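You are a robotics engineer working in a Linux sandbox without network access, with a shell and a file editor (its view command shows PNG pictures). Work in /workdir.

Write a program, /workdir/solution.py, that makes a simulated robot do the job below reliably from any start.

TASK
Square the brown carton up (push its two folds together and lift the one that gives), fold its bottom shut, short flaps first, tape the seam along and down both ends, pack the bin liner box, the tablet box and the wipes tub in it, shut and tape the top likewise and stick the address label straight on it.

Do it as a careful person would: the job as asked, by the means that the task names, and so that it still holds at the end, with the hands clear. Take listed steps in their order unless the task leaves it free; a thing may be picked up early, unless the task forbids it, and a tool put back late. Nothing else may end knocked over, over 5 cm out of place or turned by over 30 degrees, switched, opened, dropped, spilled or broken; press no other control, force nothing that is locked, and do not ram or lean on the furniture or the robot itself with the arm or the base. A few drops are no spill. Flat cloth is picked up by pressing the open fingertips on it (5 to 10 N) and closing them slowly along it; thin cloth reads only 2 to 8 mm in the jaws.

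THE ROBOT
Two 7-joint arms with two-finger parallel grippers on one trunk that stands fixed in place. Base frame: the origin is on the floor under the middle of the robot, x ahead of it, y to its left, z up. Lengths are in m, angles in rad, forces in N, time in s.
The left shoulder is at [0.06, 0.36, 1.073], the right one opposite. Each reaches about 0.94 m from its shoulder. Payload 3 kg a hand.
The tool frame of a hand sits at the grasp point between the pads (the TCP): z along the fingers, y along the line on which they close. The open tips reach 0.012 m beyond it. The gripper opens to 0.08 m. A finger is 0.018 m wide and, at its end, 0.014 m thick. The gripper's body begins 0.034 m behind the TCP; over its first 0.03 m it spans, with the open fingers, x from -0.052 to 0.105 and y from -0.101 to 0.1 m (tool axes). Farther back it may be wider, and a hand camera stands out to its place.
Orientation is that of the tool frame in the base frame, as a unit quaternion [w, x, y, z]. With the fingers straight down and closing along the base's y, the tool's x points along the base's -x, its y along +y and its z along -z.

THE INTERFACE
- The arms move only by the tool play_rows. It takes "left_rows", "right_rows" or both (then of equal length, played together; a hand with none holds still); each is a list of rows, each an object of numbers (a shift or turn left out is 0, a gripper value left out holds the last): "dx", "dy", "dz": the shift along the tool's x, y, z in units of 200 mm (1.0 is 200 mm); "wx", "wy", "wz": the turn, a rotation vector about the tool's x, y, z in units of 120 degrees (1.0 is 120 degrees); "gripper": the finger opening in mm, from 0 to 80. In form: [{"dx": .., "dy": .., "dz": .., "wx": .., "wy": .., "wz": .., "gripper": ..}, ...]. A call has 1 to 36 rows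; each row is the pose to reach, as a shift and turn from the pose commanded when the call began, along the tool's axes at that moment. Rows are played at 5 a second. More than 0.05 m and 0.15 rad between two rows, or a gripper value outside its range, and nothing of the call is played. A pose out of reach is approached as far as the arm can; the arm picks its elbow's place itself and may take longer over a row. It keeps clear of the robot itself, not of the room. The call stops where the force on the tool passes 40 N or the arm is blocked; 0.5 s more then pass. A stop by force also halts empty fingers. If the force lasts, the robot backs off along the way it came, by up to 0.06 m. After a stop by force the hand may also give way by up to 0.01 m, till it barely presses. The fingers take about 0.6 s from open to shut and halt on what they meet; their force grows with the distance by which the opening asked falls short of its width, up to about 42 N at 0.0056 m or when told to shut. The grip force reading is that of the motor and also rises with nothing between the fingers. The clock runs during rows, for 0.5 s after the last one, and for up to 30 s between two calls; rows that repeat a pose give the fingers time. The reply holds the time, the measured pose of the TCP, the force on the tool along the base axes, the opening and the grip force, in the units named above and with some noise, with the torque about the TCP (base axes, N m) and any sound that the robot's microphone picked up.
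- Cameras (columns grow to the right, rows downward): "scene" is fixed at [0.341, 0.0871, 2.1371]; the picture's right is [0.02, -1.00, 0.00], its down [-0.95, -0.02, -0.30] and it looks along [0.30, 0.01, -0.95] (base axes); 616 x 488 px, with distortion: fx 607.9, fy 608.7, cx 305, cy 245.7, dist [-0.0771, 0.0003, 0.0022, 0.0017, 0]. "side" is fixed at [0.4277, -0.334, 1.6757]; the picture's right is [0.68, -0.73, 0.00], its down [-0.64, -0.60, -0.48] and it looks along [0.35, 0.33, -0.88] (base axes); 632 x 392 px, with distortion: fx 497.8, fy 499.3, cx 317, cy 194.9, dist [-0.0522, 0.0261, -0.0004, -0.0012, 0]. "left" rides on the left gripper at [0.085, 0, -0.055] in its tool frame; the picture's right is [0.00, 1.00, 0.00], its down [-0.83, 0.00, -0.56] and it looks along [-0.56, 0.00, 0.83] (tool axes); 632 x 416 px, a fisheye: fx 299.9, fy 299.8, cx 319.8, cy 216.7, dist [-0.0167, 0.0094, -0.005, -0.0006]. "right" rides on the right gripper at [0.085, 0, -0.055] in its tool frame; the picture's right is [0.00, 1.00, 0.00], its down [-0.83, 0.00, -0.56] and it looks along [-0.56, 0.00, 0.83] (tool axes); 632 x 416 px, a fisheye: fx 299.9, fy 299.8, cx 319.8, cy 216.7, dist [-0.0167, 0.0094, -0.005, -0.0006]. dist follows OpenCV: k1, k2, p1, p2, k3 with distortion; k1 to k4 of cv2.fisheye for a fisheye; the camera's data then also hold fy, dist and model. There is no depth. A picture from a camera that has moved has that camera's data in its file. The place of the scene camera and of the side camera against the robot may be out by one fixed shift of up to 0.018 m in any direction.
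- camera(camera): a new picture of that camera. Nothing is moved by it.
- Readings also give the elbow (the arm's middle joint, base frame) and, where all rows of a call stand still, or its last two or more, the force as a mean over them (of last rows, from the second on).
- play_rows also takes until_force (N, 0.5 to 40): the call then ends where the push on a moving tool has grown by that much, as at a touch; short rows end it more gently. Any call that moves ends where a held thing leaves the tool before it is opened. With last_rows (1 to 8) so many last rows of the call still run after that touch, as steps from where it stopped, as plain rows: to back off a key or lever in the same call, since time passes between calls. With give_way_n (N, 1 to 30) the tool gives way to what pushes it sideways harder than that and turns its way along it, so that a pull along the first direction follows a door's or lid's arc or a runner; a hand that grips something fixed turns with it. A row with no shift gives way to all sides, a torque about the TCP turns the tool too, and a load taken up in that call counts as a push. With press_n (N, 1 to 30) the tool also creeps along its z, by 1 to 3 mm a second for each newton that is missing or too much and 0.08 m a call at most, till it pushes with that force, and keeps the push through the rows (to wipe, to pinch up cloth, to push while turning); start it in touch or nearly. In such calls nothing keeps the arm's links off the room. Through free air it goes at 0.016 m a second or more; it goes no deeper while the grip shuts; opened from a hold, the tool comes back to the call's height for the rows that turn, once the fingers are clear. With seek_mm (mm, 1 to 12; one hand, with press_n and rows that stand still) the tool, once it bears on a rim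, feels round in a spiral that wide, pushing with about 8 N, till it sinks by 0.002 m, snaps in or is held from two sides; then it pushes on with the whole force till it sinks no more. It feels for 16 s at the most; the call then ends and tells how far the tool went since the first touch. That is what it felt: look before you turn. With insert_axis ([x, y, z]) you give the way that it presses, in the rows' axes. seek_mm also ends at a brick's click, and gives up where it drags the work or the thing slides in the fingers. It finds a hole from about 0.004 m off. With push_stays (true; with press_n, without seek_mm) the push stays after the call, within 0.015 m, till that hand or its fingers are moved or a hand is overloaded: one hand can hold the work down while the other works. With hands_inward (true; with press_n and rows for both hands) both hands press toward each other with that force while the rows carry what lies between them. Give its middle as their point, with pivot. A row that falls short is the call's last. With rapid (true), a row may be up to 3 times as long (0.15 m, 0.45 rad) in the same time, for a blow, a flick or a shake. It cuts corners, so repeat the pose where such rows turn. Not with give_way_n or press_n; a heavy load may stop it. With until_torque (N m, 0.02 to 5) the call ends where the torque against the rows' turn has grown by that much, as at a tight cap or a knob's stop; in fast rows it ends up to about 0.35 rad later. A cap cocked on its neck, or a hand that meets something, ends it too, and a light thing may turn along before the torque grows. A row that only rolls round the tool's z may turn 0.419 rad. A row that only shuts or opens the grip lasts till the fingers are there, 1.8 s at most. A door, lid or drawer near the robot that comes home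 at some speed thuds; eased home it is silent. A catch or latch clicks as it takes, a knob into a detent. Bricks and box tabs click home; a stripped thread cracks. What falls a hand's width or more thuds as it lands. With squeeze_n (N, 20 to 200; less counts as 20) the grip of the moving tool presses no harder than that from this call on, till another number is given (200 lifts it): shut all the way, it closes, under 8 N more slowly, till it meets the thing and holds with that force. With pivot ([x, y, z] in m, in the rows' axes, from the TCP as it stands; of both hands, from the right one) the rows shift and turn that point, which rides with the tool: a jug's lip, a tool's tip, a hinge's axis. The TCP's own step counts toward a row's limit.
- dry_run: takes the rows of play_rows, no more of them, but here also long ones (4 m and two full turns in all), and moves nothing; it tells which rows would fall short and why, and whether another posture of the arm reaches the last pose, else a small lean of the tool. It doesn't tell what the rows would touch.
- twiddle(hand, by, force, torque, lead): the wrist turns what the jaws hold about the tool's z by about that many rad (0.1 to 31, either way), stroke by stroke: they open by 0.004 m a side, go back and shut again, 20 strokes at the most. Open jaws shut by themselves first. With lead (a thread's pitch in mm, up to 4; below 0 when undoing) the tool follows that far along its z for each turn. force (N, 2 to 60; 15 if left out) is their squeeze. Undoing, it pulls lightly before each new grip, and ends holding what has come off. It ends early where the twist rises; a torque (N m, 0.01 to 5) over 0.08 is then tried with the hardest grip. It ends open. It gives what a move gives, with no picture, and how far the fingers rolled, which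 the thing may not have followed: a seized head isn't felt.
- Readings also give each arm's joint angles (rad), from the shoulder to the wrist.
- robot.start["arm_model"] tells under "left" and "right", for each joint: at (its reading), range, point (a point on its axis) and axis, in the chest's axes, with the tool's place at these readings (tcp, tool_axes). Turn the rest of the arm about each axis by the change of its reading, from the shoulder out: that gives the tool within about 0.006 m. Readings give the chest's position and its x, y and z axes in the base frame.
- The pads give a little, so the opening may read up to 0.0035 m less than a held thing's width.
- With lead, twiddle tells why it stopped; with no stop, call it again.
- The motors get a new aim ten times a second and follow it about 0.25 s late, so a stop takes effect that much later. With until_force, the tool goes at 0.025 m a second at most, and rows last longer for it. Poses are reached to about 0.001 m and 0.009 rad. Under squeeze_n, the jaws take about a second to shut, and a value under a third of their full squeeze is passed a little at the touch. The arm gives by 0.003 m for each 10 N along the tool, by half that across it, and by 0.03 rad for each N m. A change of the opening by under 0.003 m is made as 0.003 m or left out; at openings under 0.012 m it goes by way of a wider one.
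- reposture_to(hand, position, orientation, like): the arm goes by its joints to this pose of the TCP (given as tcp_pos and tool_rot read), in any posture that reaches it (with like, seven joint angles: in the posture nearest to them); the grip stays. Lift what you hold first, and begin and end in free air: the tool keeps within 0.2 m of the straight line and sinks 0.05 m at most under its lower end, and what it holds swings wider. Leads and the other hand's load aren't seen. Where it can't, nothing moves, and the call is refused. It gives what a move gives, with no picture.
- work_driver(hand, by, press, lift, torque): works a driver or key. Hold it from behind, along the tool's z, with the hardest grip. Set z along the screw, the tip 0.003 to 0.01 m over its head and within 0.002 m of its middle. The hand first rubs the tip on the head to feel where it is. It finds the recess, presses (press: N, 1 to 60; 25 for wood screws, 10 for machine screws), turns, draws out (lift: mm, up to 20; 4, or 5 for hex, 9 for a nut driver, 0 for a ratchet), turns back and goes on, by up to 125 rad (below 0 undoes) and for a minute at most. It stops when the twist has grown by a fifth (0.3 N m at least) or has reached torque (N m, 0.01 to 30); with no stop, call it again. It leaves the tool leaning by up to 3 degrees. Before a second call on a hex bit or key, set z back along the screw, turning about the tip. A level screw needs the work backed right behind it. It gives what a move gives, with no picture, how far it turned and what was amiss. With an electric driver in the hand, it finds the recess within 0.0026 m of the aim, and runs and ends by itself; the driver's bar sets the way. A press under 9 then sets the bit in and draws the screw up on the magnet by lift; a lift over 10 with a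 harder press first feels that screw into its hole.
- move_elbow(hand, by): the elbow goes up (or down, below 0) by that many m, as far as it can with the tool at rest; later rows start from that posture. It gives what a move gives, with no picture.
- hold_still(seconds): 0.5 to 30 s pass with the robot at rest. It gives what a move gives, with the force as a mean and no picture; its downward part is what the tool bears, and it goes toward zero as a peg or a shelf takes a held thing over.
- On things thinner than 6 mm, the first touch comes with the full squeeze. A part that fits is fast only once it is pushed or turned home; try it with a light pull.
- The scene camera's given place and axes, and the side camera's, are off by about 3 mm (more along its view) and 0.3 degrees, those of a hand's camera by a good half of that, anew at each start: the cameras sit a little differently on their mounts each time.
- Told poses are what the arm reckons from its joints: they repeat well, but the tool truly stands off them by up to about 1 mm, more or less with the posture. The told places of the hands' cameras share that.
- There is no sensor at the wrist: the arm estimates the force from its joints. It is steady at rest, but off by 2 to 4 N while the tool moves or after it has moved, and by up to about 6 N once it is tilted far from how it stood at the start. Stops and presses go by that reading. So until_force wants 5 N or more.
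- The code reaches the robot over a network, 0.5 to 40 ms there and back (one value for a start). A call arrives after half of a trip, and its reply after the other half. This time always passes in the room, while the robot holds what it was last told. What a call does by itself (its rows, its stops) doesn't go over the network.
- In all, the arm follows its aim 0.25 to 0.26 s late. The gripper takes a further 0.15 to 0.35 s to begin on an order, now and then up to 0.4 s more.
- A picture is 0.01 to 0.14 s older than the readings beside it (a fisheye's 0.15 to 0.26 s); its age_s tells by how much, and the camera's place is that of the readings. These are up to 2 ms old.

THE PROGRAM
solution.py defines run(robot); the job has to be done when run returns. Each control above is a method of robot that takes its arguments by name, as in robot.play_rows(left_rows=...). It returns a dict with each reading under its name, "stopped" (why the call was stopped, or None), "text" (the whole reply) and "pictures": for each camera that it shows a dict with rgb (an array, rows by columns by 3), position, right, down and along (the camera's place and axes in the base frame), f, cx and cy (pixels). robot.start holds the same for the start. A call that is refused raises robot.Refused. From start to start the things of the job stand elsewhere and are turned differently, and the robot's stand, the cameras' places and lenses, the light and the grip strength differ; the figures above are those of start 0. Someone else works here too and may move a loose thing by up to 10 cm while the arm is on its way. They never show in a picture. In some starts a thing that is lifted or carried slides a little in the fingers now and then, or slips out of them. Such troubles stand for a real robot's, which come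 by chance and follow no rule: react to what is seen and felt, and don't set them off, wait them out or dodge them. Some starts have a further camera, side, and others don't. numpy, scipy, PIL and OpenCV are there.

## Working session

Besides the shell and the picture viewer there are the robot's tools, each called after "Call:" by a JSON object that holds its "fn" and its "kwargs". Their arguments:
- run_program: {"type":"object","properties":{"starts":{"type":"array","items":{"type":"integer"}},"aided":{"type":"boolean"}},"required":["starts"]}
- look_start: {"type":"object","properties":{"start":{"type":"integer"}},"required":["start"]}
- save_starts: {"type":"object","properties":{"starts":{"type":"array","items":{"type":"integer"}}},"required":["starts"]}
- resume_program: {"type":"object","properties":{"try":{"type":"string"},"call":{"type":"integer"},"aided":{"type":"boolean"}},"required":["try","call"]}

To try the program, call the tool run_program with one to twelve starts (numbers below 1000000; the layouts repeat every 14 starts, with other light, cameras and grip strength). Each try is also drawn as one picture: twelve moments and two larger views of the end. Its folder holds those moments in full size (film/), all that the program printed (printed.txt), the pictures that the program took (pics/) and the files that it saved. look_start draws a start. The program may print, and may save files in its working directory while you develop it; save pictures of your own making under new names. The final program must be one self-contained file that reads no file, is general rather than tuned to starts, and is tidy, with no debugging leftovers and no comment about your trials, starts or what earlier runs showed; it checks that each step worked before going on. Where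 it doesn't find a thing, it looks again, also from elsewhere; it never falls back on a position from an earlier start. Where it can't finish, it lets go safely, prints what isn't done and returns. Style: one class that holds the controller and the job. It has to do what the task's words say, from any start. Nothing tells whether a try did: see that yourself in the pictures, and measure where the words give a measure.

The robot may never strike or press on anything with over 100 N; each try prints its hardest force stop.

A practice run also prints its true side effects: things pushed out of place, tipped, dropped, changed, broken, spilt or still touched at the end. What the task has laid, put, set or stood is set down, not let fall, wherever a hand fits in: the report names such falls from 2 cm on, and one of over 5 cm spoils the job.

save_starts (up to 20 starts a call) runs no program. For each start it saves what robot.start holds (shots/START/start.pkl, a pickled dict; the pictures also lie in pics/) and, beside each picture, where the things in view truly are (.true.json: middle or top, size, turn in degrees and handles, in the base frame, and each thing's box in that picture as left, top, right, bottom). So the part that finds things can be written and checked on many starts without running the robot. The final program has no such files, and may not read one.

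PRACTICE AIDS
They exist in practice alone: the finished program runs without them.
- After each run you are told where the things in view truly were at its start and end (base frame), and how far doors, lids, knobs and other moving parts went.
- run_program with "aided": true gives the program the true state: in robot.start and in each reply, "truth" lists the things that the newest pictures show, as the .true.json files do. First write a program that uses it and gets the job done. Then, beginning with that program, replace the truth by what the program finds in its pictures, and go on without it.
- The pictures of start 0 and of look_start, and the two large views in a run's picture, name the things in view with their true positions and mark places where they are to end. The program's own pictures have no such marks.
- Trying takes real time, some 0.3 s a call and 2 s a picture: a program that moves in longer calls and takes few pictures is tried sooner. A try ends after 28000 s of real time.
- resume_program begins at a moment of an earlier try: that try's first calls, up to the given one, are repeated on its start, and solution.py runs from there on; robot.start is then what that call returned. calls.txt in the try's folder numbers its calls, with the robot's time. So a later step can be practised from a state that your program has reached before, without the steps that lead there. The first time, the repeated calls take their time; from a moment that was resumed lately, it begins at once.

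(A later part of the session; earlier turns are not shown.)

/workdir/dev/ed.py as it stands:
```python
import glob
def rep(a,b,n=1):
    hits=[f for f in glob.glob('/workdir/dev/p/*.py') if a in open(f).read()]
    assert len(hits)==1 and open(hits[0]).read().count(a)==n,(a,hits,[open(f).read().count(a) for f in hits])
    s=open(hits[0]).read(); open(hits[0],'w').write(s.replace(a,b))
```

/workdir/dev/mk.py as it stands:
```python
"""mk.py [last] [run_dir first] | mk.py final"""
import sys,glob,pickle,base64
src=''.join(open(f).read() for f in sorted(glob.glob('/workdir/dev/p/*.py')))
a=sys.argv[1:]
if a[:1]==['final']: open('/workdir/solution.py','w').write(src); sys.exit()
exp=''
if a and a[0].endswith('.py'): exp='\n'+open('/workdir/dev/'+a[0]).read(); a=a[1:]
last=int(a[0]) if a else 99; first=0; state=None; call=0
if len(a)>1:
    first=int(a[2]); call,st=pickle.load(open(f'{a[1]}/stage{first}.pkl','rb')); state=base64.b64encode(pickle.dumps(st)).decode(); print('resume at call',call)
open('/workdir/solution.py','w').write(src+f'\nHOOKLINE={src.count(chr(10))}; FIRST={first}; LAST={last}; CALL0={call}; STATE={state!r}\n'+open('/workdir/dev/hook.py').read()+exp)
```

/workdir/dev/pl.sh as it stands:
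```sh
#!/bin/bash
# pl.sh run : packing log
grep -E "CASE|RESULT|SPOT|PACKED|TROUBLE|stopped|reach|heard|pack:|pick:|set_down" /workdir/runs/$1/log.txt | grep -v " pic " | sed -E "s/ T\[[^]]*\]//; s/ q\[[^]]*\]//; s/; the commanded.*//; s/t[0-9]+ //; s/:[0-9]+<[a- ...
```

```bash
cd /workdir/dev
python3 - <<'EOF'
from ed import rep
rep("[(-0.012, -5), (-0.061, -32), (0.061, 32)]","[(-0.012, -5), (0.061, 32), (-0.061, -32)]")
EOF
sed -n '/^459 /,/^500 /p' ../runs/064_start11/log.txt | grep -v " pic \|FIT\|TRUE" | sed -E "s/ T\[[^]]*\]//g; s/ q\[[^]]*\]//g; s/; the commanded.*//; s/'name': 'address label', //; s/'size': \[[^]]*\], //" | cut -c1-160 | head -40
```

```text
   SPOT address label True [0.8744 0.3106 0.2592] sc 0.92 err [-0.6 0.6] 0.3 z0.825 tilt 0
460 t1118 travel:553<take_label:1261  |l [780 310 833] F[-0.5 0.7 1.7] w30.2 g0
461 t1121 take_label:1262<stick_label:1275  |l [820 310 845] F[-0.6 -0.9 -0.5] w30.4 g0
462 t1122 jaws:532<take_label:1263  |l [820 310 846] F[-3.3 -0.2 1.1] w0.5 g20
463 t1123 take_label:1264<stick_label:1275  |l [820 310 866] F[-0.1 0.9 -0.1] w0.0 g15
     >> stopped in row 4 (left hand): the held thing left the tool
!!! TROUBLE the arm was stopped: stopped in row 4 (left hand): the held thing left the tool
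464 t1124 jaws:532<release:537  |l [820 310 866] F[0.0 1.3 0.1] w16.1 g0
465 t1125 jaws:532<release:537  |r [706 -138 909] F[-0.2 1.5 -0.1] w16.1 g0
466 t1126 attempt:1351<let_go:1346  |l [782 310 898] F[-1.1 -0.1 -0.9] w16.1 g0 |r [727 -149 954] F[-0.1 0.5 -1.1] w16.1 g0
467 t1133 travel:553<attempt:1351  |l [581 329 1100] F[-0.5 0.3 1.1] w16.1 g0 |r [581 -330 1100] F[-0.3 -0.3 -0.2] w16.1 g0
=== stage 16 sticking the label on after call 467
468 t1138 travel:553<find_carton:585  |l [666 74 1013] F[-0.5 -1.3 -0.5] w80.1 g0 |r [667 -267 1013] F[-0.6 -0.1 0.3] w79.8 g0
471 t1143 travel:553<stick_label:1274  |r [705 -137 909] F[0.4 0.7 -0.4] w0.0 g14
472 t1147 travel:553<take_label:1255  |l [755 310 961] F[-1.2 -0.4 -0.7] w80.1 g0
   SPOT address label True [ 0.8829  0.3107 -0.4374] sc 0.98 err [-1.1 0.7] -0.4 z0.825 tilt 0
474 t1153 travel:553<take_label:1261  |l [789 311 832] F[1.4 -0.4 1.1] w29.6 g0
475 t1155 take_label:1262<stick_label:1275  |l [829 311 845] F[-1.7 -1.4 -1.0] w29.6 g0
476 t1156 jaws:532<take_label:1263  |l [828 311 846] F[-1.8 -1.3 2.0] w0.8 g20
477 t1160 take_label:1264<stick_label:1275  |l [828 311 945] F[-1.5 -0.3 -2.4] w0.3 g20
478 t1163 travel:553<stick_label:1276  |l [630 -60 950] F[-0.5 -0.2 0.6] w0.3 g20
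479 t1167 stick_label:1278<attempt:1351  |l [616 -61 894] F[-1.1 0.6 -0.1] w0.0 g20
480 t1168 stick_label:1279<attempt:1351  |r [705 -129 905] F[0.8 -0.2 -1.1] w0.0 g14
     >> stopped in row 1 (left hand): the held thing left the tool
!!! TROUBLE the arm was stopped: stopped in row 1 (left hand): the held thing left the tool
481 t1169 jaws:532<release:537  |l [616 -61 894] F[-1.4 0.3 0.1] w16.1 g0
482 t1170 jaws:532<release:537  |r [705 -130 905] F[-0.3 0.2 -2.1] w16.1 g0
483 t1172 attempt:1351<let_go:1346  |l [587 -62 935] F[-0.4 -1.6 -1.1] w16.1 g0 |r [726 -140 949] F[1.0 0.6 -1.9] w16.1 g0
484 t1178 travel:553<attempt:1351  |l [579 330 1099] F[0.9 -1.7 0.0] w16.1 g0 |r [580 -330 1100] F[0.2 0.6 -1.5] w16.1 g0
=== stage 16 sticking the label on after call 484
485 t1183 travel:553<find_carton:585  |l [667 75 1012] F[0.5 -1.0 0.6] w80.1 g0 |r [666 -266 1012] F[-0.7 0.2 0.3] w80.1 g0
488 t1188 travel:553<stick_label:1274  |r [705 -139 909] F[0.8 0.7 -1.6] w0.0 g16
489 t1192 travel:553<take_label:1255  |l [763 311 961] F[-0.4 1.0 1.1] w80.1 g0
   SPOT address label False [ 0.8829  0.3107 -0.4374] sc 0.04 err [212.9 369.7] -3.4 z0.855 tilt 0
491 t1195 travel:553<survey:626  |l [601 320 1100] F[1.0 -1.1 0.2] w80.1 g0
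   SPOT address label False [ 0.8829  0.3107 -0.4374] sc 0.02 err [212.9 369.7] -3.4 z0.855 tilt 0
493 t1197 travel:553<survey:626  |l [700 421 1050] F[-0.3 -0.3 -1.0] w80.1 g0
   SPOT address label False [ 0.8829  0.3107 -0.4374] sc 0.10 err [212.9 369.7] -3.4 z0.855 tilt 0
495 t1200 travel:553<survey:626  |l [660 180 1070] F[-0.5 -0.1 1.6] w80.1 g0
   SPOT address label False [ 0.8829  0.3107 -0.4374] sc 0.00 err [212.9 369.7] -3.4 z0.855 tilt 0
```

```bash
cd /workdir/dev && python3 mk.py && wc -l p/*.py && ls ../runs | tail -20
```

```text
  471 p/a_head.py
  217 p/b_ctl.py
  142 p/c_goods.py
  175 p/d_square.py
   93 p/e_flaps.py
  205 p/f_tape.py
   71 p/g_label.py
   61 p/z_run.py
 1435 total
062_start42
063_start44
064_start0
064_start10
064_start11
064_start9
065_start12
065_start13
065_start47
065_start9
066_start1
066_start11
066_start12
066_start2
066_start3
066_start47
067_start1
068_start1
069_start1
070_start47
```

```bash
cd /workdir/dev && cat p/z_run.py p/g_label.py
```

```text
    # The job

    def steps(self):
        return [("finding the things", self.find_everything),
                ("making room", self.clear_bench),
                ("squaring the carton", self.square),
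                ("standing it bottom up", self.stand_bottom_up),
                ("setting it straight", self.swing_to_bench),
                ("opening the long bottom flaps", self.spread_long_flaps),
                ("folding the short bottom flaps", self.fold_short_flaps),
                ("folding the long bottom flaps", self.fold_long_flaps),
                ("taping the bottom", lambda: self.tape(0.055)),
                ("turning the carton upright", self.stand_upright),
                ("setting it straight again", self.swing_to_bench),
                ("opening the long top flaps", self.spread_long_flaps),
                ("packing the goods", self.pack_goods),
                ("folding the short top flaps", self.fold_short_flaps),
                ("folding the long top flaps", self.fold_long_flaps),
                ("taping the top", lambda: self.tape(0.043)),
                ("sticking the label on", self.stick_label),
                ("pressing the label down straight", self.press_label),
                ("putting the tape gun back", self.recover_gun)]

    def let_go(self):
        """Put down what is still held, open the hands and draw them back."""
        self.aim = {hand: self.pose(hand) for hand in SIDE}
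        if self.put_down and self.opening(RIGHT if self.put_down == self.put_gun_back else LEFT) > 0.01:
            self.attempt(self.put_down)
        for hand in SIDE:
            self.attempt(self.release, hand, self.opening(hand) + 0.016)
        self.attempt(self.play, {hand: [shifted(pose, -pose[1][:, 2] * 0.05)] for hand, pose in self.aim.items()}, step=0.01)
        rest = {hand: (np.array([0.58, 0.33 * side, 1.1]), DOWN) for hand, side in SIDE.items()}
        self.attempt(self.travel, rest, over=1.1)
        for hand in SIDE:
            self.attempt(self.unwind, hand, rest[hand][0])

    def attempt(self, action, *arguments, **options):
        """Gives what went wrong, or None."""
        try:
            action(*arguments, **options)
        except (RuntimeError, self.robot.Refused) as trouble:
            return trouble
        return None

    def work(self):
        steps = self.steps()
        for index, (_, step) in enumerate(steps):
            for _ in range(6):
                trouble = self.attempt(step)
                if trouble is None:
                    break
                self.let_go()
            else:
                print(f"Given up because {trouble}. Not done: " + "; ".join(name for name, _ in steps[index:]))
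                return
        print("The carton is packed, taped and labelled.")


def run(robot):
    CartonPacker(robot).work()

    # The label

    def take_label(self):
        """Pinch the end that stands out over the feeder and peel the label off.

        A label that was taken before and is no longer on the feeder clings to a finger, and is pinched there.
        """
        for _ in tries("the label isn't found"):
            ahead = heading(self.places[LABEL][2])
            picture, = self.pictures_from({LEFT: (spot(self.places[LABEL], 0.96) - ahead * 0.12, leaning(-ahead, 15))})
            if self.spot_thing(LABEL, picture):
                break
            if self.attempt(self.survey, LEFT, [LABEL]) and LABEL in self.lifted:
                self.jaws(LEFT, 0)
                return
        ahead = heading(self.places[LABEL][2])
        tips = spot(self.places[LABEL], TABLE + self.places[LABEL][5]) - ahead * 0.043
        self.travel({LEFT: label_pose(tips - ahead * 0.04, ahead, 40)}, {LEFT: 0.03}, over=0.93)
        self.play({LEFT: [label_pose(tips, ahead, 40)]}, step=0.008)
        self.jaws(LEFT, 0.018)
        self.nudge(LEFT, UP * 0.012, step=0.008)
        self.jaws(LEFT, 0)
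        self.lifted.add(LABEL)
        self.nudge(LEFT, UP * 0.1, step=0.006)

    def stick_label(self):
        """Let the hanging end of the label down on the left flap, lower the rest after it and pin it while letting go."""
        if self.attempt(self.find_label) is None:
            return
        ahead, end = -self.near, self.on(0.037, -0.052, 0.002)
        pin = touching(self.on(0.016, -0.04, CARD / 2), UP, leaning(turn(UP, 60) @ -self.left, 28))
        aside = shifted(pin, UP * 0.04 - self.left * 0.06)
        self.travel({RIGHT: aside}, {RIGHT: 0})
        self.take_label()
        self.travel({LEFT: label_pose(end - ahead * 0.077 + UP * 0.09, ahead, 30)}, over=self.top + 0.13)
        stages = ((0.077, 0.064, 30), (0.086, 0.05, 38), (0.092, 0.038, 48), (0.094, 0.03, 55))
        self.play({LEFT: [label_pose(end - ahead * back + UP * up, ahead, pitch) for back, up, pitch in stages]}, step=0.004, swing=3)
        self.play({RIGHT: [shifted(pin, UP * 0.015 - self.left * 0.015), *(shifted(pin, UP * rise) for rise in (0.005, 0, -0.004, -0.004))]})
        self.jaws(LEFT, 0.014)
        self.nudge(LEFT, UP * 0.02 - ahead * 0.045, step=0.004)
        self.play({RIGHT: [shifted(pin, UP * 0.015), aside]})
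        self.find_label()

    def find_label(self):
        """The place of the label on the carton."""
        def shape(place, _):
            return thing_shape(LABEL, np.r_[place, self.places[LABEL][3:5], self.top + CARD / 2 - TABLE])

        pictures, masks = self.find_standing((90,), (90,)), []
        lid = [block(self.on(0, 0, CARD / 2), self.near * LENGTH, self.left * WIDTH, UP * 0.001)]
        for picture in pictures:
            pixels = np.argwhere(np.ones_like(picture["free"]))[:, ::-1]
            inside = miss(picture, rays(picture, pixels), lid).reshape(picture["free"].shape) < 0
            masks.append(filled(paint(picture, "pale") & inside, 300))
        guess = np.r_[self.on(0.037, 0, 0)[:2], self.carton[2]]
        place, score = match(pictures, masks, shape, [guess], np.array([0.03, 0.03, 20]))
        if score < 0.6:
            raise RuntimeError("the label isn't on the carton")
        return place

    def press_label(self):
        place = self.find_label()
        along = heading(place[2])
        middle, axes = spot(place, self.top), facing(-UP, -along)
        self.travel({LEFT: (middle + along * 0.045 + UP * 0.04, axes), RIGHT: shifted(self.aim[RIGHT], -Y * 0.15)}, {LEFT: 0.03})
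        for ahead in np.linspace(0.045, -0.045, 4):
            self.play({LEFT: [(middle + along * ahead + UP * up, axes) for up in (0.025, 0.016, 0.012, 0.009, 0.009, 0.009)]})
            self.nudge(LEFT, UP * 0.016)
        if abs(self.find_label()[2] - self.carton[2]) > 6:
            raise RuntimeError("the label is askew")
```

Call:
{"fn": "run_program", "kwargs": {"starts": [3,4,6,7,8,19], "aided": true}}

```text
start 3: the program ran to its end; ended at 1010 s after 419 calls; force stops 0; side effects: none; picture: runs/071_start3/film.png
truly, at the start (base frame, m): brown carton middle [0.652, -0.002, 0.752], turned 74.0 degrees; bin liner box middle [0.676, 0.429, 0.772], turned -156.0 degrees; brown carton inside top [0.695, -0.014, 0.828], turned 74.0 degrees; tablet box middle [0.818, 0.35, 0.775], turned 46.0 degrees; wipes tub middle [0.628, 0.339, 0.785], turned -97.0 degrees; address label middle [0.928, 0.32, 0.825], turned -101.0 degrees; brown carton left wall middle [0.642, -0.036, 0.758], turned to 2.0 degrees (shut 90.0, open 0.0); brown carton left bottom flap middle [0.724, -0.059, 0.758], turned to 0.0 degrees (shut 90.0, open 0.0); brown carton left top flap middle [0.561, -0.012, 0.758], turned to 0.0 degrees (shut 90.0, open 0.0); brown carton front bottom flap middle [0.737, -0.027, 0.752], turned to 0.0 degrees (shut 90.0, open 0.0); brown carton front top flap middle [0.567, 0.022, 0.752], turned to 0.0 degrees (shut 90.0, open 0.0); brown carton right top flap middle [0.621, 0.199, 0.754], turned to -0.0 degrees (shut 90.0, open 0.0); brown carton back top flap middle [0.608, 0.167, 0.761], turned to 0.0 degrees (shut 90.0, open 0.0); brown carton right wall middle [0.703, 0.176, 0.754], turned to 2.0 degrees (shut 90.0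, open 0.0); brown carton back wall middle [0.693, 0.142, 0.761], turned to 178.0 degrees (shut 90.0, open 0.0); brown carton back bottom flap middle [0.779, 0.118, 0.761], turned to 0.0 degrees (shut 90.0, open 0.0)
truly, at the end (base frame, m): brown carton middle [0.662, 0.022, 0.802], turned 0.0 degrees; bin liner box middle [0.602, -0.07, 0.78], turned -89.0 degrees; brown carton inside top [0.663, -0.055, 0.758], turned 0.0 degrees; tablet box middle [0.675, -0.082, 0.778], turned -89.0 degrees; wipes tub middle [0.663, -0.015, 0.789], turned -7.0 degrees; address label middle [0.656, -0.021, 0.855], turned -90.0 degrees; brown carton back top flap middle [0.666, -0.094, 0.853], turned to 90.1 degrees (shut 90.0, open 0.0); brown carton front top flap middle [0.662, -0.017, 0.853], turned to 90.2 degrees (shut 90.0, open 0.0); brown carton back wall middle [0.666, -0.132, 0.802], turned to 91.2 degrees (shut 90.0, open 0.0); brown carton left top flap middle [0.59, -0.055, 0.849], turned to 89.9 degrees (shut 90.0, open 0.0); brown carton right top flap middle [0.738, -0.055, 0.849], turned to 89.9 degrees (shut 90.0, open 0.0); brown carton left wall middle [0.552, -0.056, 0.802], turned to 88.8 degrees (shut 90.0, open 0.0); brown carton back bottom flap middle [0.666, -0.094, 0.752], turned to 90.0 degrees (shut 90.0, open 0.0); brown carton front bottom flap middle [0.662, -0.017, 0.752], turned to 90.0 degrees (shut 90.0, open 0.0); brown carton right wall middle [0.776, -0.055, 0.802], turned to 88.8 degrees (shut 90.0, open 0.0); brown carton left bottom flap middle [0.59, -0.055, 0.755], turned to 89.7 degrees (shut 90.0, open 0.0)
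truly, parts that move: brown carton left wall turns from 90 (shut) to 0 (open) degrees: 2 at the start, 2 to 134.2 on the way, 88.8 at the end; brown carton left bottom flap turns from 90 (shut) to 0 (open) degrees: 0 at the start, 0 to 107.7 on the way, 89.7 at the end; brown carton left top flap turns from 90 (shut) to 0 (open) degrees: 0 at the start, -0.4 to 107.7 on the way, 89.9 at the end; brown carton front bottom flap turns from 90 (shut) to 0 (open) degrees: 0 at the start, -74.6 to 90.3 on the way, 90 at the end; brown carton front top flap turns from 90 (shut) to 0 (open) degrees: 0 at the start, -75.1 to 90.3 on the way, 90.2 at the end; brown carton right top flap turns from 90 (shut) to 0 (open) degrees: -0 at the start, -0 to 107.9 on the way, 89.9 at the end; brown carton back top flap turns from 90 (shut) to 0 (open) degrees: 0 at the start, -75.3 to 90.3 on the way, 90.1 at the end; brown carton right wall turns from 90 (shut) to 0 (open) degrees: 2 at the start, 2 to 134.2 on the way, 88.8 at the end
The carton is packed, taped and labelled.

start 4: the program ran to its end; ended at 941 s after 400 calls; force stops 0; side effects: none; picture: runs/071_start4/film.png
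truly, at the start (base frame, m): brown carton middle [0.739, 0.019, 0.752], turned -110.0 degrees; bin liner box middle [0.675, 0.335, 0.772], turned 75.0 degrees; brown carton inside top [0.697, 0.035, 0.828], turned -110.0 degrees; tablet box middle [0.761, 0.21, 0.775], turned -21.0 degrees; wipes tub middle [0.634, 0.221, 0.785], turned -86.0 degrees; address label middle [0.88, 0.338, 0.825], turned -78.0 degrees; brown carton back bottom flap middle [0.604, -0.091, 0.761], turned to 0.0 degrees (shut 90.0, open 0.0); brown carton right bottom flap middle [0.595, -0.125, 0.754], turned to -0.0 degrees (shut 90.0, open 0.0); brown carton back wall middle [0.687, -0.122, 0.761], turned to 178.0 degrees (shut 90.0, open 0.0); brown carton front bottom flap middle [0.655, 0.05, 0.752], turned to 0.0 degrees (shut 90.0, open 0.0); brown carton left bottom flap middle [0.671, 0.081, 0.758], turned to 0.0 degrees (shut 90.0, open 0.0); brown carton back top flap middle [0.771, -0.152, 0.761], turned to 0.0 degrees (shut 90.0, open 0.0); brown carton left wall middle [0.751, 0.052, 0.758], turned to 2.0 degrees (shut 90.0, open 0.0); brown carton front top flap middle [0.822, -0.011, 0.752], turned to 0.0 degrees (shut 90.0, open 0.0)
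truly, at the end (base frame, m): brown carton middle [0.663, -0.122, 0.802], turned -178.0 degrees; bin liner box middle [0.598, -0.058, 0.78], turned 92.0 degrees; brown carton inside top [0.661, -0.045, 0.758], turned -178.0 degrees; tablet box middle [0.672, -0.073, 0.778], turned -88.0 degrees; wipes tub middle [0.657, -0.004, 0.789], turned 13.0 degrees; address label middle [0.653, -0.009, 0.855], turned -88.0 degrees; brown carton back top flap middle [0.658, -0.006, 0.853], turned to 90.2 degrees (shut 90.0, open 0.0); brown carton front top flap middle [0.662, -0.084, 0.853], turned to 90.2 degrees (shut 90.0, open 0.0); brown carton back wall middle [0.657, 0.032, 0.802], turned to 90.5 degrees (shut 90.0, open 0.0); brown carton left top flap middle [0.734, -0.043, 0.849], turned to 89.9 degrees (shut 90.0, open 0.0); brown carton right top flap middle [0.586, -0.047, 0.849], turned to 89.9 degrees (shut 90.0, open 0.0); brown carton left wall middle [0.772, -0.041, 0.802], turned to 89.5 degrees (shut 90.0, open 0.0); brown carton right wall middle [0.548, -0.049, 0.802], turned to 89.5 degrees (shut 90.0, open 0.0); brown carton back bottom flap middle [0.658, -0.006, 0.752], turned to 90.0 degrees (shut 90.0, open 0.0); brown carton front bottom flap middle [0.662, -0.084, 0.752], turned to 90.0 degrees (shut 90.0, open 0.0); red tape gun middle [0.758, -0.341, 0.779], turned -6.0 degrees
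truly, parts that move: brown carton back bottom flap turns from 90 (shut) to 0 (open) degrees: 0 at the start, -75.2 to 90.3 on the way, 90 at the end; brown carton right bottom flap turns from 90 (shut) to 0 (open) degrees: -0 at the start, -0 to 108 on the way, 89.7 at the end; brown carton back wall turns from 90 (shut) to 0 (open) degrees: 178 at the start, 45.1 to 178 on the way, 90.5 at the end; brown carton front bottom flap turns from 90 (shut) to 0 (open) degrees: 0 at the start, -75.1 to 90.3 on the way, 90 at the end; brown carton left bottom flap turns from 90 (shut) to 0 (open) degrees: 0 at the start, 0 to 107.7 on the way, 89.7 at the end; brown carton back top flap turns from 90 (shut) to 0 (open) degrees: 0 at the start, -75.2 to 90.3 on the way, 90.2 at the end; brown carton left wall turns from 90 (shut) to 0 (open) degrees: 2 at the start, 2 to 134.9 on the way, 89.5 at the end; brown carton front top flap turns from 90 (shut) to 0 (open) degrees: 0 at the start, -75 to 90.3 on the way, 90.2 at the end
The carton is packed, taped and labelled.

start 6: the program ran to its end; ended at 1011 s after 421 calls; force stops 0; side effects: none; picture: runs/071_start6/film.png
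truly, at the start (base frame, m): brown carton middle [0.646, 0.101, 0.752], turned -79.0 degrees; bin liner box middle [0.702, 0.341, 0.772], turned 162.0 degrees; brown carton inside top [0.603, 0.092, 0.828], turned -79.0 degrees; tablet box middle [0.812, 0.156, 0.775], turned -143.0 degrees; wipes tub middle [0.591, 0.268, 0.785], turned -71.0 degrees; address label middle [0.831, 0.295, 0.825], turned -81.0 degrees; brown carton back bottom flap middle [0.587, -0.063, 0.761], turned to 0.0 degrees (shut 90.0, open 0.0); brown carton right bottom flap middle [0.597, -0.097, 0.754], turned to -0.0 degrees (shut 90.0, open 0.0); brown carton front bottom flap middle [0.559, 0.084, 0.752], turned to 0.0 degrees (shut 90.0, open 0.0); brown carton back wall middle [0.674, -0.047, 0.761], turned to 178.0 degrees (shut 90.0, open 0.0); brown carton left bottom flap middle [0.556, 0.119, 0.758], turned to 0.0 degrees (shut 90.0, open 0.0); brown carton right wall middle [0.681, -0.081, 0.754], turned to 2.0 degrees (shut 90.0, open 0.0); brown carton left wall middle [0.64, 0.135, 0.758], turned to 2.0 degrees (shut 90.0, open 0.0); brown carton back top flap middle [0.762, -0.03, 0.761], turned to 0.0 degrees (shut 90.0, open 0.0); brown carton right top flap middle [0.764, -0.065, 0.754], turned to -0.0 degrees (shut 90.0, open 0.0); brown carton left top flap middle [0.723, 0.151, 0.758], turned to 0.0 degrees (shut 90.0, open 0.0)
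truly, at the end (base frame, m): brown carton middle [0.667, -0.158, 0.802], turned -179.0 degrees; bin liner box middle [0.6, -0.095, 0.78], turned 91.0 degrees; brown carton inside top [0.665, -0.081, 0.758], turned -179.0 degrees; tablet box middle [0.676, -0.109, 0.778], turned 91.0 degrees; wipes tub middle [0.661, -0.039, 0.789], turned 20.0 degrees; address label middle [0.656, -0.043, 0.855], turned -88.0 degrees; brown carton back top flap middle [0.663, -0.043, 0.853], turned to 90.3 degrees (shut 90.0, open 0.0); brown carton front top flap middle [0.666, -0.12, 0.853], turned to 90.2 degrees (shut 90.0, open 0.0); brown carton back wall middle [0.662, -0.005, 0.802], turned to 90.8 degrees (shut 90.0, open 0.0); brown carton left top flap middle [0.738, -0.08, 0.849], turned to 89.9 degrees (shut 90.0, open 0.0); brown carton right top flap middle [0.591, -0.082, 0.849], turned to 89.9 degrees (shut 90.0, open 0.0); brown carton right wall middle [0.552, -0.083, 0.802], turned to 89.2 degrees (shut 90.0, open 0.0); brown carton left wall middle [0.776, -0.079, 0.802], turned to 89.2 degrees (shut 90.0, open 0.0); brown carton back bottom flap middle [0.663, -0.043, 0.752], turned to 90.0 degrees (shut 90.0, open 0.0); brown carton front bottom flap middle [0.666, -0.12, 0.752], turned to 90.0 degrees (shut 90.0, open 0.0); brown carton left bottom flap middle [0.738, -0.08, 0.755], turned to 89.7 degrees (shut 90.0, open 0.0)
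truly, parts that move: brown carton back bottom flap turns from 90 (shut) to 0 (open) degrees: 0 at the start, -73.6 to 90.3 on the way, 90 at the end; brown carton right bottom flap turns from 90 (shut) to 0 (open) degrees: -0 at the start, -0 to 107.8 on the way, 89.7 at the end; brown carton front bottom flap turns from 90 (shut) to 0 (open) degrees: 0 at the start, -75.4 to 90.3 on the way, 90 at the end; brown carton back wall turns from 90 (shut) to 0 (open) degrees: 178 at the start, 45.2 to 178 on the way, 90.8 at the end; brown carton left bottom flap turns from 90 (shut) to 0 (open) degrees: 0 at the start, 0 to 107.2 on the way, 89.7 at the end; brown carton right wall turns from 90 (shut) to 0 (open) degrees: 2 at the start, 2 to 134.8 on the way, 89.2 at the end; brown carton left wall turns from 90 (shut) to 0 (open) degrees: 2 at the start, 2 to 134.8 on the way, 89.2 at the end; brown carton back top flap turns from 90 (shut) to 0 (open) degrees: 0 at the start, -73.5 to 90.3 on the way, 90.3 at the end
trouble in packing the goods : the arm was stopped: stopped in row 22 (left hand): the held thing left the tool; the commanded pose is now th
trouble in packing the goods : the arm was stopped: stopped in row 5 (left hand): the held thing left the tool; the commanded pose is now the
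The carton is packed, taped and labelled.

start 7: the program ran to its end; ended at 1424 s after 631 calls; force stops 0; side effects: none; picture: runs/071_start7/film.png
truly, at the start (base frame, m): bin liner box middle [0.742, 0.263, 0.772], turned -175.0 degrees; brown carton inside top [0.678, 0.037, 0.828], turned -96.0 degrees; tablet box middle [0.892, 0.251, 0.775], turned 127.0 degrees; wipes tub middle [0.637, 0.224, 0.785], turned 139.0 degrees; address label middle [0.775, 0.393, 0.825], turned -63.0 degrees; brown carton back wall middle [0.706, -0.117, 0.761], turned to 178.0 degrees (shut 90.0, open 0.0); brown carton right wall middle [0.702, -0.152, 0.754], turned to 2.0 degrees (shut 90.0, open 0.0); brown carton back bottom flap middle [0.617, -0.107, 0.761], turned to 0.0 degrees (shut 90.0, open 0.0); brown carton right bottom flap middle [0.618, -0.143, 0.754], turned to -0.0 degrees (shut 90.0, open 0.0); brown carton back top flap middle [0.794, -0.127, 0.761], turned to 0.0 degrees (shut 90.0, open 0.0); brown carton right top flap middle [0.786, -0.161, 0.754], turned to -0.0 degrees (shut 90.0, open 0.0); brown carton front bottom flap middle [0.634, 0.042, 0.752], turned to 0.0 degrees (shut 90.0, open 0.0); brown carton left bottom flap middle [0.641, 0.076, 0.758], turned to 0.0 degrees (shut 90.0, open 0.0); brown carton left wall middle [0.726, 0.067, 0.758], turned to 2.0 degrees (shut 90.0, open 0.0); red tape gun middle [0.809, -0.4, 0.779], turned 21.0 degrees; brown carton front top flap middle [0.81, 0.022, 0.752], turned to 0.0 degrees (shut 90.0, open 0.0)
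truly, at the end (base frame, m): brown carton middle [0.672, -0.134, 0.802], turned -180.0 degrees; bin liner box middle [0.607, -0.068, 0.78], turned 89.0 degrees; brown carton inside top [0.671, -0.057, 0.758], turned -180.0 degrees; tablet box middle [0.68, -0.087, 0.778], turned -90.0 degrees; wipes tub middle [0.669, -0.019, 0.789], turned -136.0 degrees; address label middle [0.661, -0.021, 0.855], turned -89.0 degrees; brown carton front top flap middle [0.671, -0.096, 0.853], turned to 90.2 degrees (shut 90.0, open 0.0); brown carton back top flap middle [0.667, -0.019, 0.853], turned to 90.2 degrees (shut 90.0, open 0.0); brown carton back wall middle [0.666, 0.019, 0.802], turned to 91.6 degrees (shut 90.0, open 0.0); brown carton right top flap middle [0.595, -0.057, 0.849], turned to 89.9 degrees (shut 90.0, open 0.0); brown carton left top flap middle [0.743, -0.058, 0.849], turned to 89.9 degrees (shut 90.0, open 0.0); brown carton right wall middle [0.557, -0.058, 0.802], turned to 88.4 degrees (shut 90.0, open 0.0); brown carton front bottom flap middle [0.671, -0.096, 0.752], turned to 90.0 degrees (shut 90.0, open 0.0); brown carton back bottom flap middle [0.667, -0.019, 0.752], turned to 90.0 degrees (shut 90.0, open 0.0); brown carton left wall middle [0.781, -0.056, 0.802], turned to 88.4 degrees (shut 90.0, open 0.0); red tape gun middle [0.772, -0.392, 0.779], turned 21.0 degrees
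truly, parts that move: brown carton back wall turns from 90 (shut) to 0 (open) degrees: 178 at the start, 45.4 to 178 on the way, 91.6 at the end; brown carton right wall turns from 90 (shut) to 0 (open) degrees: 2 at the start, 2 to 134.6 on the way, 88.4 at the end; brown carton back bottom flap turns from 90 (shut) to 0 (open) degrees: 0 at the start, -74.3 to 90.3 on the way, 90 at the end; brown carton right bottom flap turns from 90 (shut) to 0 (open) degrees: -0 at the start, -0 to 108 on the way, 89.7 at the end; brown carton back top flap turns from 90 (shut) to 0 (open) degrees: 0 at the start, -73.8 to 90.3 on the way, 90.2 at the end; brown carton right top flap turns from 90 (shut) to 0 (open) degrees: -0 at the start, -0.4 to 107.8 on the way, 89.9 at the end; brown carton front bottom flap turns from 90 (shut) to 0 (open) degrees: 0 at the start, -75 to 90.3 on the way, 90 at the end; brown carton left bottom flap turns from 90 (shut) to 0 (open) degrees: 0 at the start, 0 to 107.4 on the way, 89.7 at the end
trouble in taping the bottom : the tape gun is caught at the far edge
trouble in packing the goods : the arm was stopped: stopped in row 6 (left hand): the held thing left the tool; the commanded pose is now the
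trouble in taping the top : the tape gun is caught at the far edge
trouble in taping the top : the arm was stopped: stopped in row 23 (right hand): the held thing left the tool; the commanded pose is now t
trouble in taping the top : the arm was stopped: stopped in row 14 (right hand): the held thing left the tool; the commanded pose is now t
trouble in taping the top : the arm was stopped: stopped in row 15 (right hand): the held thing left the tool; the commanded pose is now t
The carton is packed, taped and labelled.

start 8: the program ran to its end; ended at 878 s after 357 calls; force stops 0; side effects: none; picture: runs/071_start8/film.png
truly, at the start (base frame, m): brown carton middle [0.653, 0.035, 0.752], turned -91.0 degrees; bin liner box middle [0.627, 0.339, 0.772], turned -10.0 degrees; brown carton inside top [0.608, 0.035, 0.828], turned -91.0 degrees; tablet box middle [0.71, 0.445, 0.775], turned -8.0 degrees; wipes tub middle [0.618, 0.255, 0.785], turned -163.0 degrees; address label middle [0.791, 0.294, 0.825], turned -88.0 degrees; brown carton back bottom flap middle [0.562, -0.114, 0.761], turned to 0.0 degrees (shut 90.0, open 0.0); brown carton right bottom flap middle [0.565, -0.149, 0.754], turned to -0.0 degrees (shut 90.0, open 0.0); brown carton front bottom flap middle [0.564, 0.036, 0.752], turned to 0.0 degrees (shut 90.0, open 0.0); brown carton left bottom flap middle [0.568, 0.071, 0.758], turned to 0.0 degrees (shut 90.0, open 0.0); brown carton back wall middle [0.65, -0.115, 0.761], turned to 178.0 degrees (shut 90.0, open 0.0); brown carton left wall middle [0.653, 0.07, 0.758], turned to 2.0 degrees (shut 90.0, open 0.0); brown carton back top flap middle [0.739, -0.116, 0.761], turned to 0.0 degrees (shut 90.0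, open 0.0); brown carton front top flap middle [0.741, 0.033, 0.752], turned to 0.0 degrees (shut 90.0, open 0.0); brown carton left top flap middle [0.738, 0.069, 0.758], turned to 0.0 degrees (shut 90.0, open 0.0)
truly, at the end (base frame, m): brown carton middle [0.662, -0.122, 0.802], turned 180.0 degrees; bin liner box middle [0.597, -0.056, 0.78], turned -90.0 degrees; brown carton inside top [0.662, -0.045, 0.758], turned 180.0 degrees; tablet box middle [0.671, -0.073, 0.778], turned -91.0 degrees; wipes tub middle [0.659, -0.005, 0.789], turned -134.0 degrees; address label middle [0.653, -0.008, 0.855], turned -90.0 degrees; brown carton front top flap middle [0.662, -0.084, 0.853], turned to 90.2 degrees (shut 90.0, open 0.0); brown carton back top flap middle [0.658, -0.006, 0.853], turned to 90.2 degrees (shut 90.0, open 0.0); brown carton back wall middle [0.658, 0.032, 0.802], turned to 91.3 degrees (shut 90.0, open 0.0); brown carton right top flap middle [0.586, -0.044, 0.849], turned to 89.9 degrees (shut 90.0, open 0.0); brown carton left top flap middle [0.734, -0.046, 0.849], turned to 89.9 degrees (shut 90.0, open 0.0); brown carton front bottom flap middle [0.662, -0.084, 0.752], turned to 90.0 degrees (shut 90.0, open 0.0); brown carton right wall middle [0.548, -0.045, 0.802], turned to 88.7 degrees (shut 90.0, open 0.0); brown carton back bottom flap middle [0.658, -0.006, 0.752], turned to 90.0 degrees (shut 90.0, open 0.0); brown carton left wall middle [0.772, -0.045, 0.802], turned to 88.7 degrees (shut 90.0, open 0.0); brown carton left bottom flap middle [0.734, -0.046, 0.755], turned to 89.7 degrees (shut 90.0, open 0.0)
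truly, parts that move: brown carton back bottom flap turns from 90 (shut) to 0 (open) degrees: 0 at the start, -74.6 to 90.3 on the way, 90 at the end; brown carton right bottom flap turns from 90 (shut) to 0 (open) degrees: -0 at the start, -0 to 107.6 on the way, 89.7 at the end; brown carton front bottom flap turns from 90 (shut) to 0 (open) degrees: 0 at the start, -74.2 to 90.3 on the way, 90 at the end; brown carton left bottom flap turns from 90 (shut) to 0 (open) degrees: 0 at the start, 0 to 107 on the way, 89.7 at the end; brown carton back wall turns from 90 (shut) to 0 (open) degrees: 178 at the start, 45.9 to 178 on the way, 91.3 at the end; brown carton left wall turns from 90 (shut) to 0 (open) degrees: 2 at the start, 2 to 134.1 on the way, 88.7 at the end; brown carton back top flap turns from 90 (shut) to 0 (open) degrees: 0 at the start, -74.9 to 90.3 on the way, 90.2 at the end; brown carton front top flap turns from 90 (shut) to 0 (open) degrees: 0 at the start, -74.6 to 90.3 on the way, 90.2 at the end
The carton is packed, taped and labelled.

start 19: the program ran to its end; ended at 914 s after 378 calls; force stops 0; side effects: none; picture: runs/071_start19/film.png
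truly, at the start (base frame, m): brown carton middle [0.705, 0.005, 0.752], turned -93.0 degrees; bin liner box middle [0.695, 0.293, 0.772], turned 153.0 degrees; brown carton inside top [0.661, 0.008, 0.828], turned -93.0 degrees; tablet box middle [0.928, 0.144, 0.775], turned 61.0 degrees; wipes tub middle [0.607, 0.204, 0.785], turned -92.0 degrees; address label middle [0.857, 0.331, 0.825], turned -60.0 degrees; brown carton back bottom flap middle [0.608, -0.139, 0.761], turned to 0.0 degrees (shut 90.0, open 0.0); brown carton right bottom flap middle [0.61, -0.175, 0.754], turned to -0.0 degrees (shut 90.0, open 0.0); brown carton back wall middle [0.697, -0.144, 0.761], turned to 178.0 degrees (shut 90.0, open 0.0); brown carton front bottom flap middle [0.617, 0.01, 0.752], turned to 0.0 degrees (shut 90.0, open 0.0); brown carton right wall middle [0.695, -0.18, 0.754], turned to 2.0 degrees (shut 90.0, open 0.0); brown carton left bottom flap middle [0.623, 0.045, 0.758], turned to 0.0 degrees (shut 90.0, open 0.0); brown carton left wall middle [0.707, 0.04, 0.758], turned to 2.0 degrees (shut 90.0, open 0.0); brown carton back top flap middle [0.786, -0.149, 0.761], turned to 0.0 degrees (shut 90.0, open 0.0); brown carton right top flap middle [0.78, -0.184, 0.754], turned to -0.0 degrees (shut 90.0, open 0.0); brown carton front top flap middle [0.794, 0.0, 0.752], turned to 0.0 degrees (shut 90.0, open 0.0)
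truly, at the end (base frame, m): brown carton middle [0.664, -0.124, 0.802], turned -179.0 degrees; bin liner box middle [0.599, -0.061, 0.78], turned 91.0 degrees; brown carton inside top [0.662, -0.048, 0.758], turned -179.0 degrees; tablet box middle [0.675, -0.075, 0.778], turned 92.0 degrees; wipes tub middle [0.659, -0.006, 0.789], turned -1.0 degrees; address label middle [0.653, -0.012, 0.855], turned -88.0 degrees; brown carton back top flap middle [0.661, -0.009, 0.853], turned to 90.2 degrees (shut 90.0, open 0.0); brown carton front top flap middle [0.663, -0.086, 0.853], turned to 90.2 degrees (shut 90.0, open 0.0); brown carton back wall middle [0.66, 0.029, 0.802], turned to 90.3 degrees (shut 90.0, open 0.0); brown carton left top flap middle [0.736, -0.046, 0.849], turned to 89.9 degrees (shut 90.0, open 0.0); brown carton right top flap middle [0.588, -0.049, 0.849], turned to 89.9 degrees (shut 90.0, open 0.0); brown carton right wall middle [0.55, -0.05, 0.802], turned to 89.7 degrees (shut 90.0, open 0.0); brown carton left wall middle [0.774, -0.044, 0.802], turned to 89.7 degrees (shut 90.0, open 0.0); brown carton back bottom flap middle [0.661, -0.009, 0.752], turned to 90.0 degrees (shut 90.0, open 0.0); brown carton front bottom flap middle [0.663, -0.086, 0.752], turned to 90.0 degrees (shut 90.0, open 0.0); brown carton left bottom flap middle [0.736, -0.046, 0.755], turned to 89.7 degrees (shut 90.0, open 0.0)
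truly, parts that move: brown carton back bottom flap turns from 90 (shut) to 0 (open) degrees: 0 at the start, -73.9 to 90.3 on the way, 90 at the end; brown carton right bottom flap turns from 90 (shut) to 0 (open) degrees: -0 at the start, -0 to 107.4 on the way, 89.7 at the end; brown carton back wall turns from 90 (shut) to 0 (open) degrees: 178 at the start, 45.1 to 178 on the way, 90.3 at the end; brown carton front bottom flap turns from 90 (shut) to 0 (open) degrees: 0 at the start, -75.2 to 90.3 on the way, 90 at the end; brown carton right wall turns from 90 (shut) to 0 (open) degrees: 2 at the start, 2 to 134.9 on the way, 89.7 at the end; brown carton left bottom flap turns from 90 (shut) to 0 (open) degrees: 0 at the start, 0 to 107.7 on the way, 89.7 at the end; brown carton left wall turns from 90 (shut) to 0 (open) degrees: 2 at the start, 2 to 134.9 on the way, 89.7 at the end; brown carton back top flap turns from 90 (shut) to 0 (open) degrees: 0 at the start, -74.6 to 90.3 on the way, 90.2 at the end
The carton is packed, taped and labelled.
```

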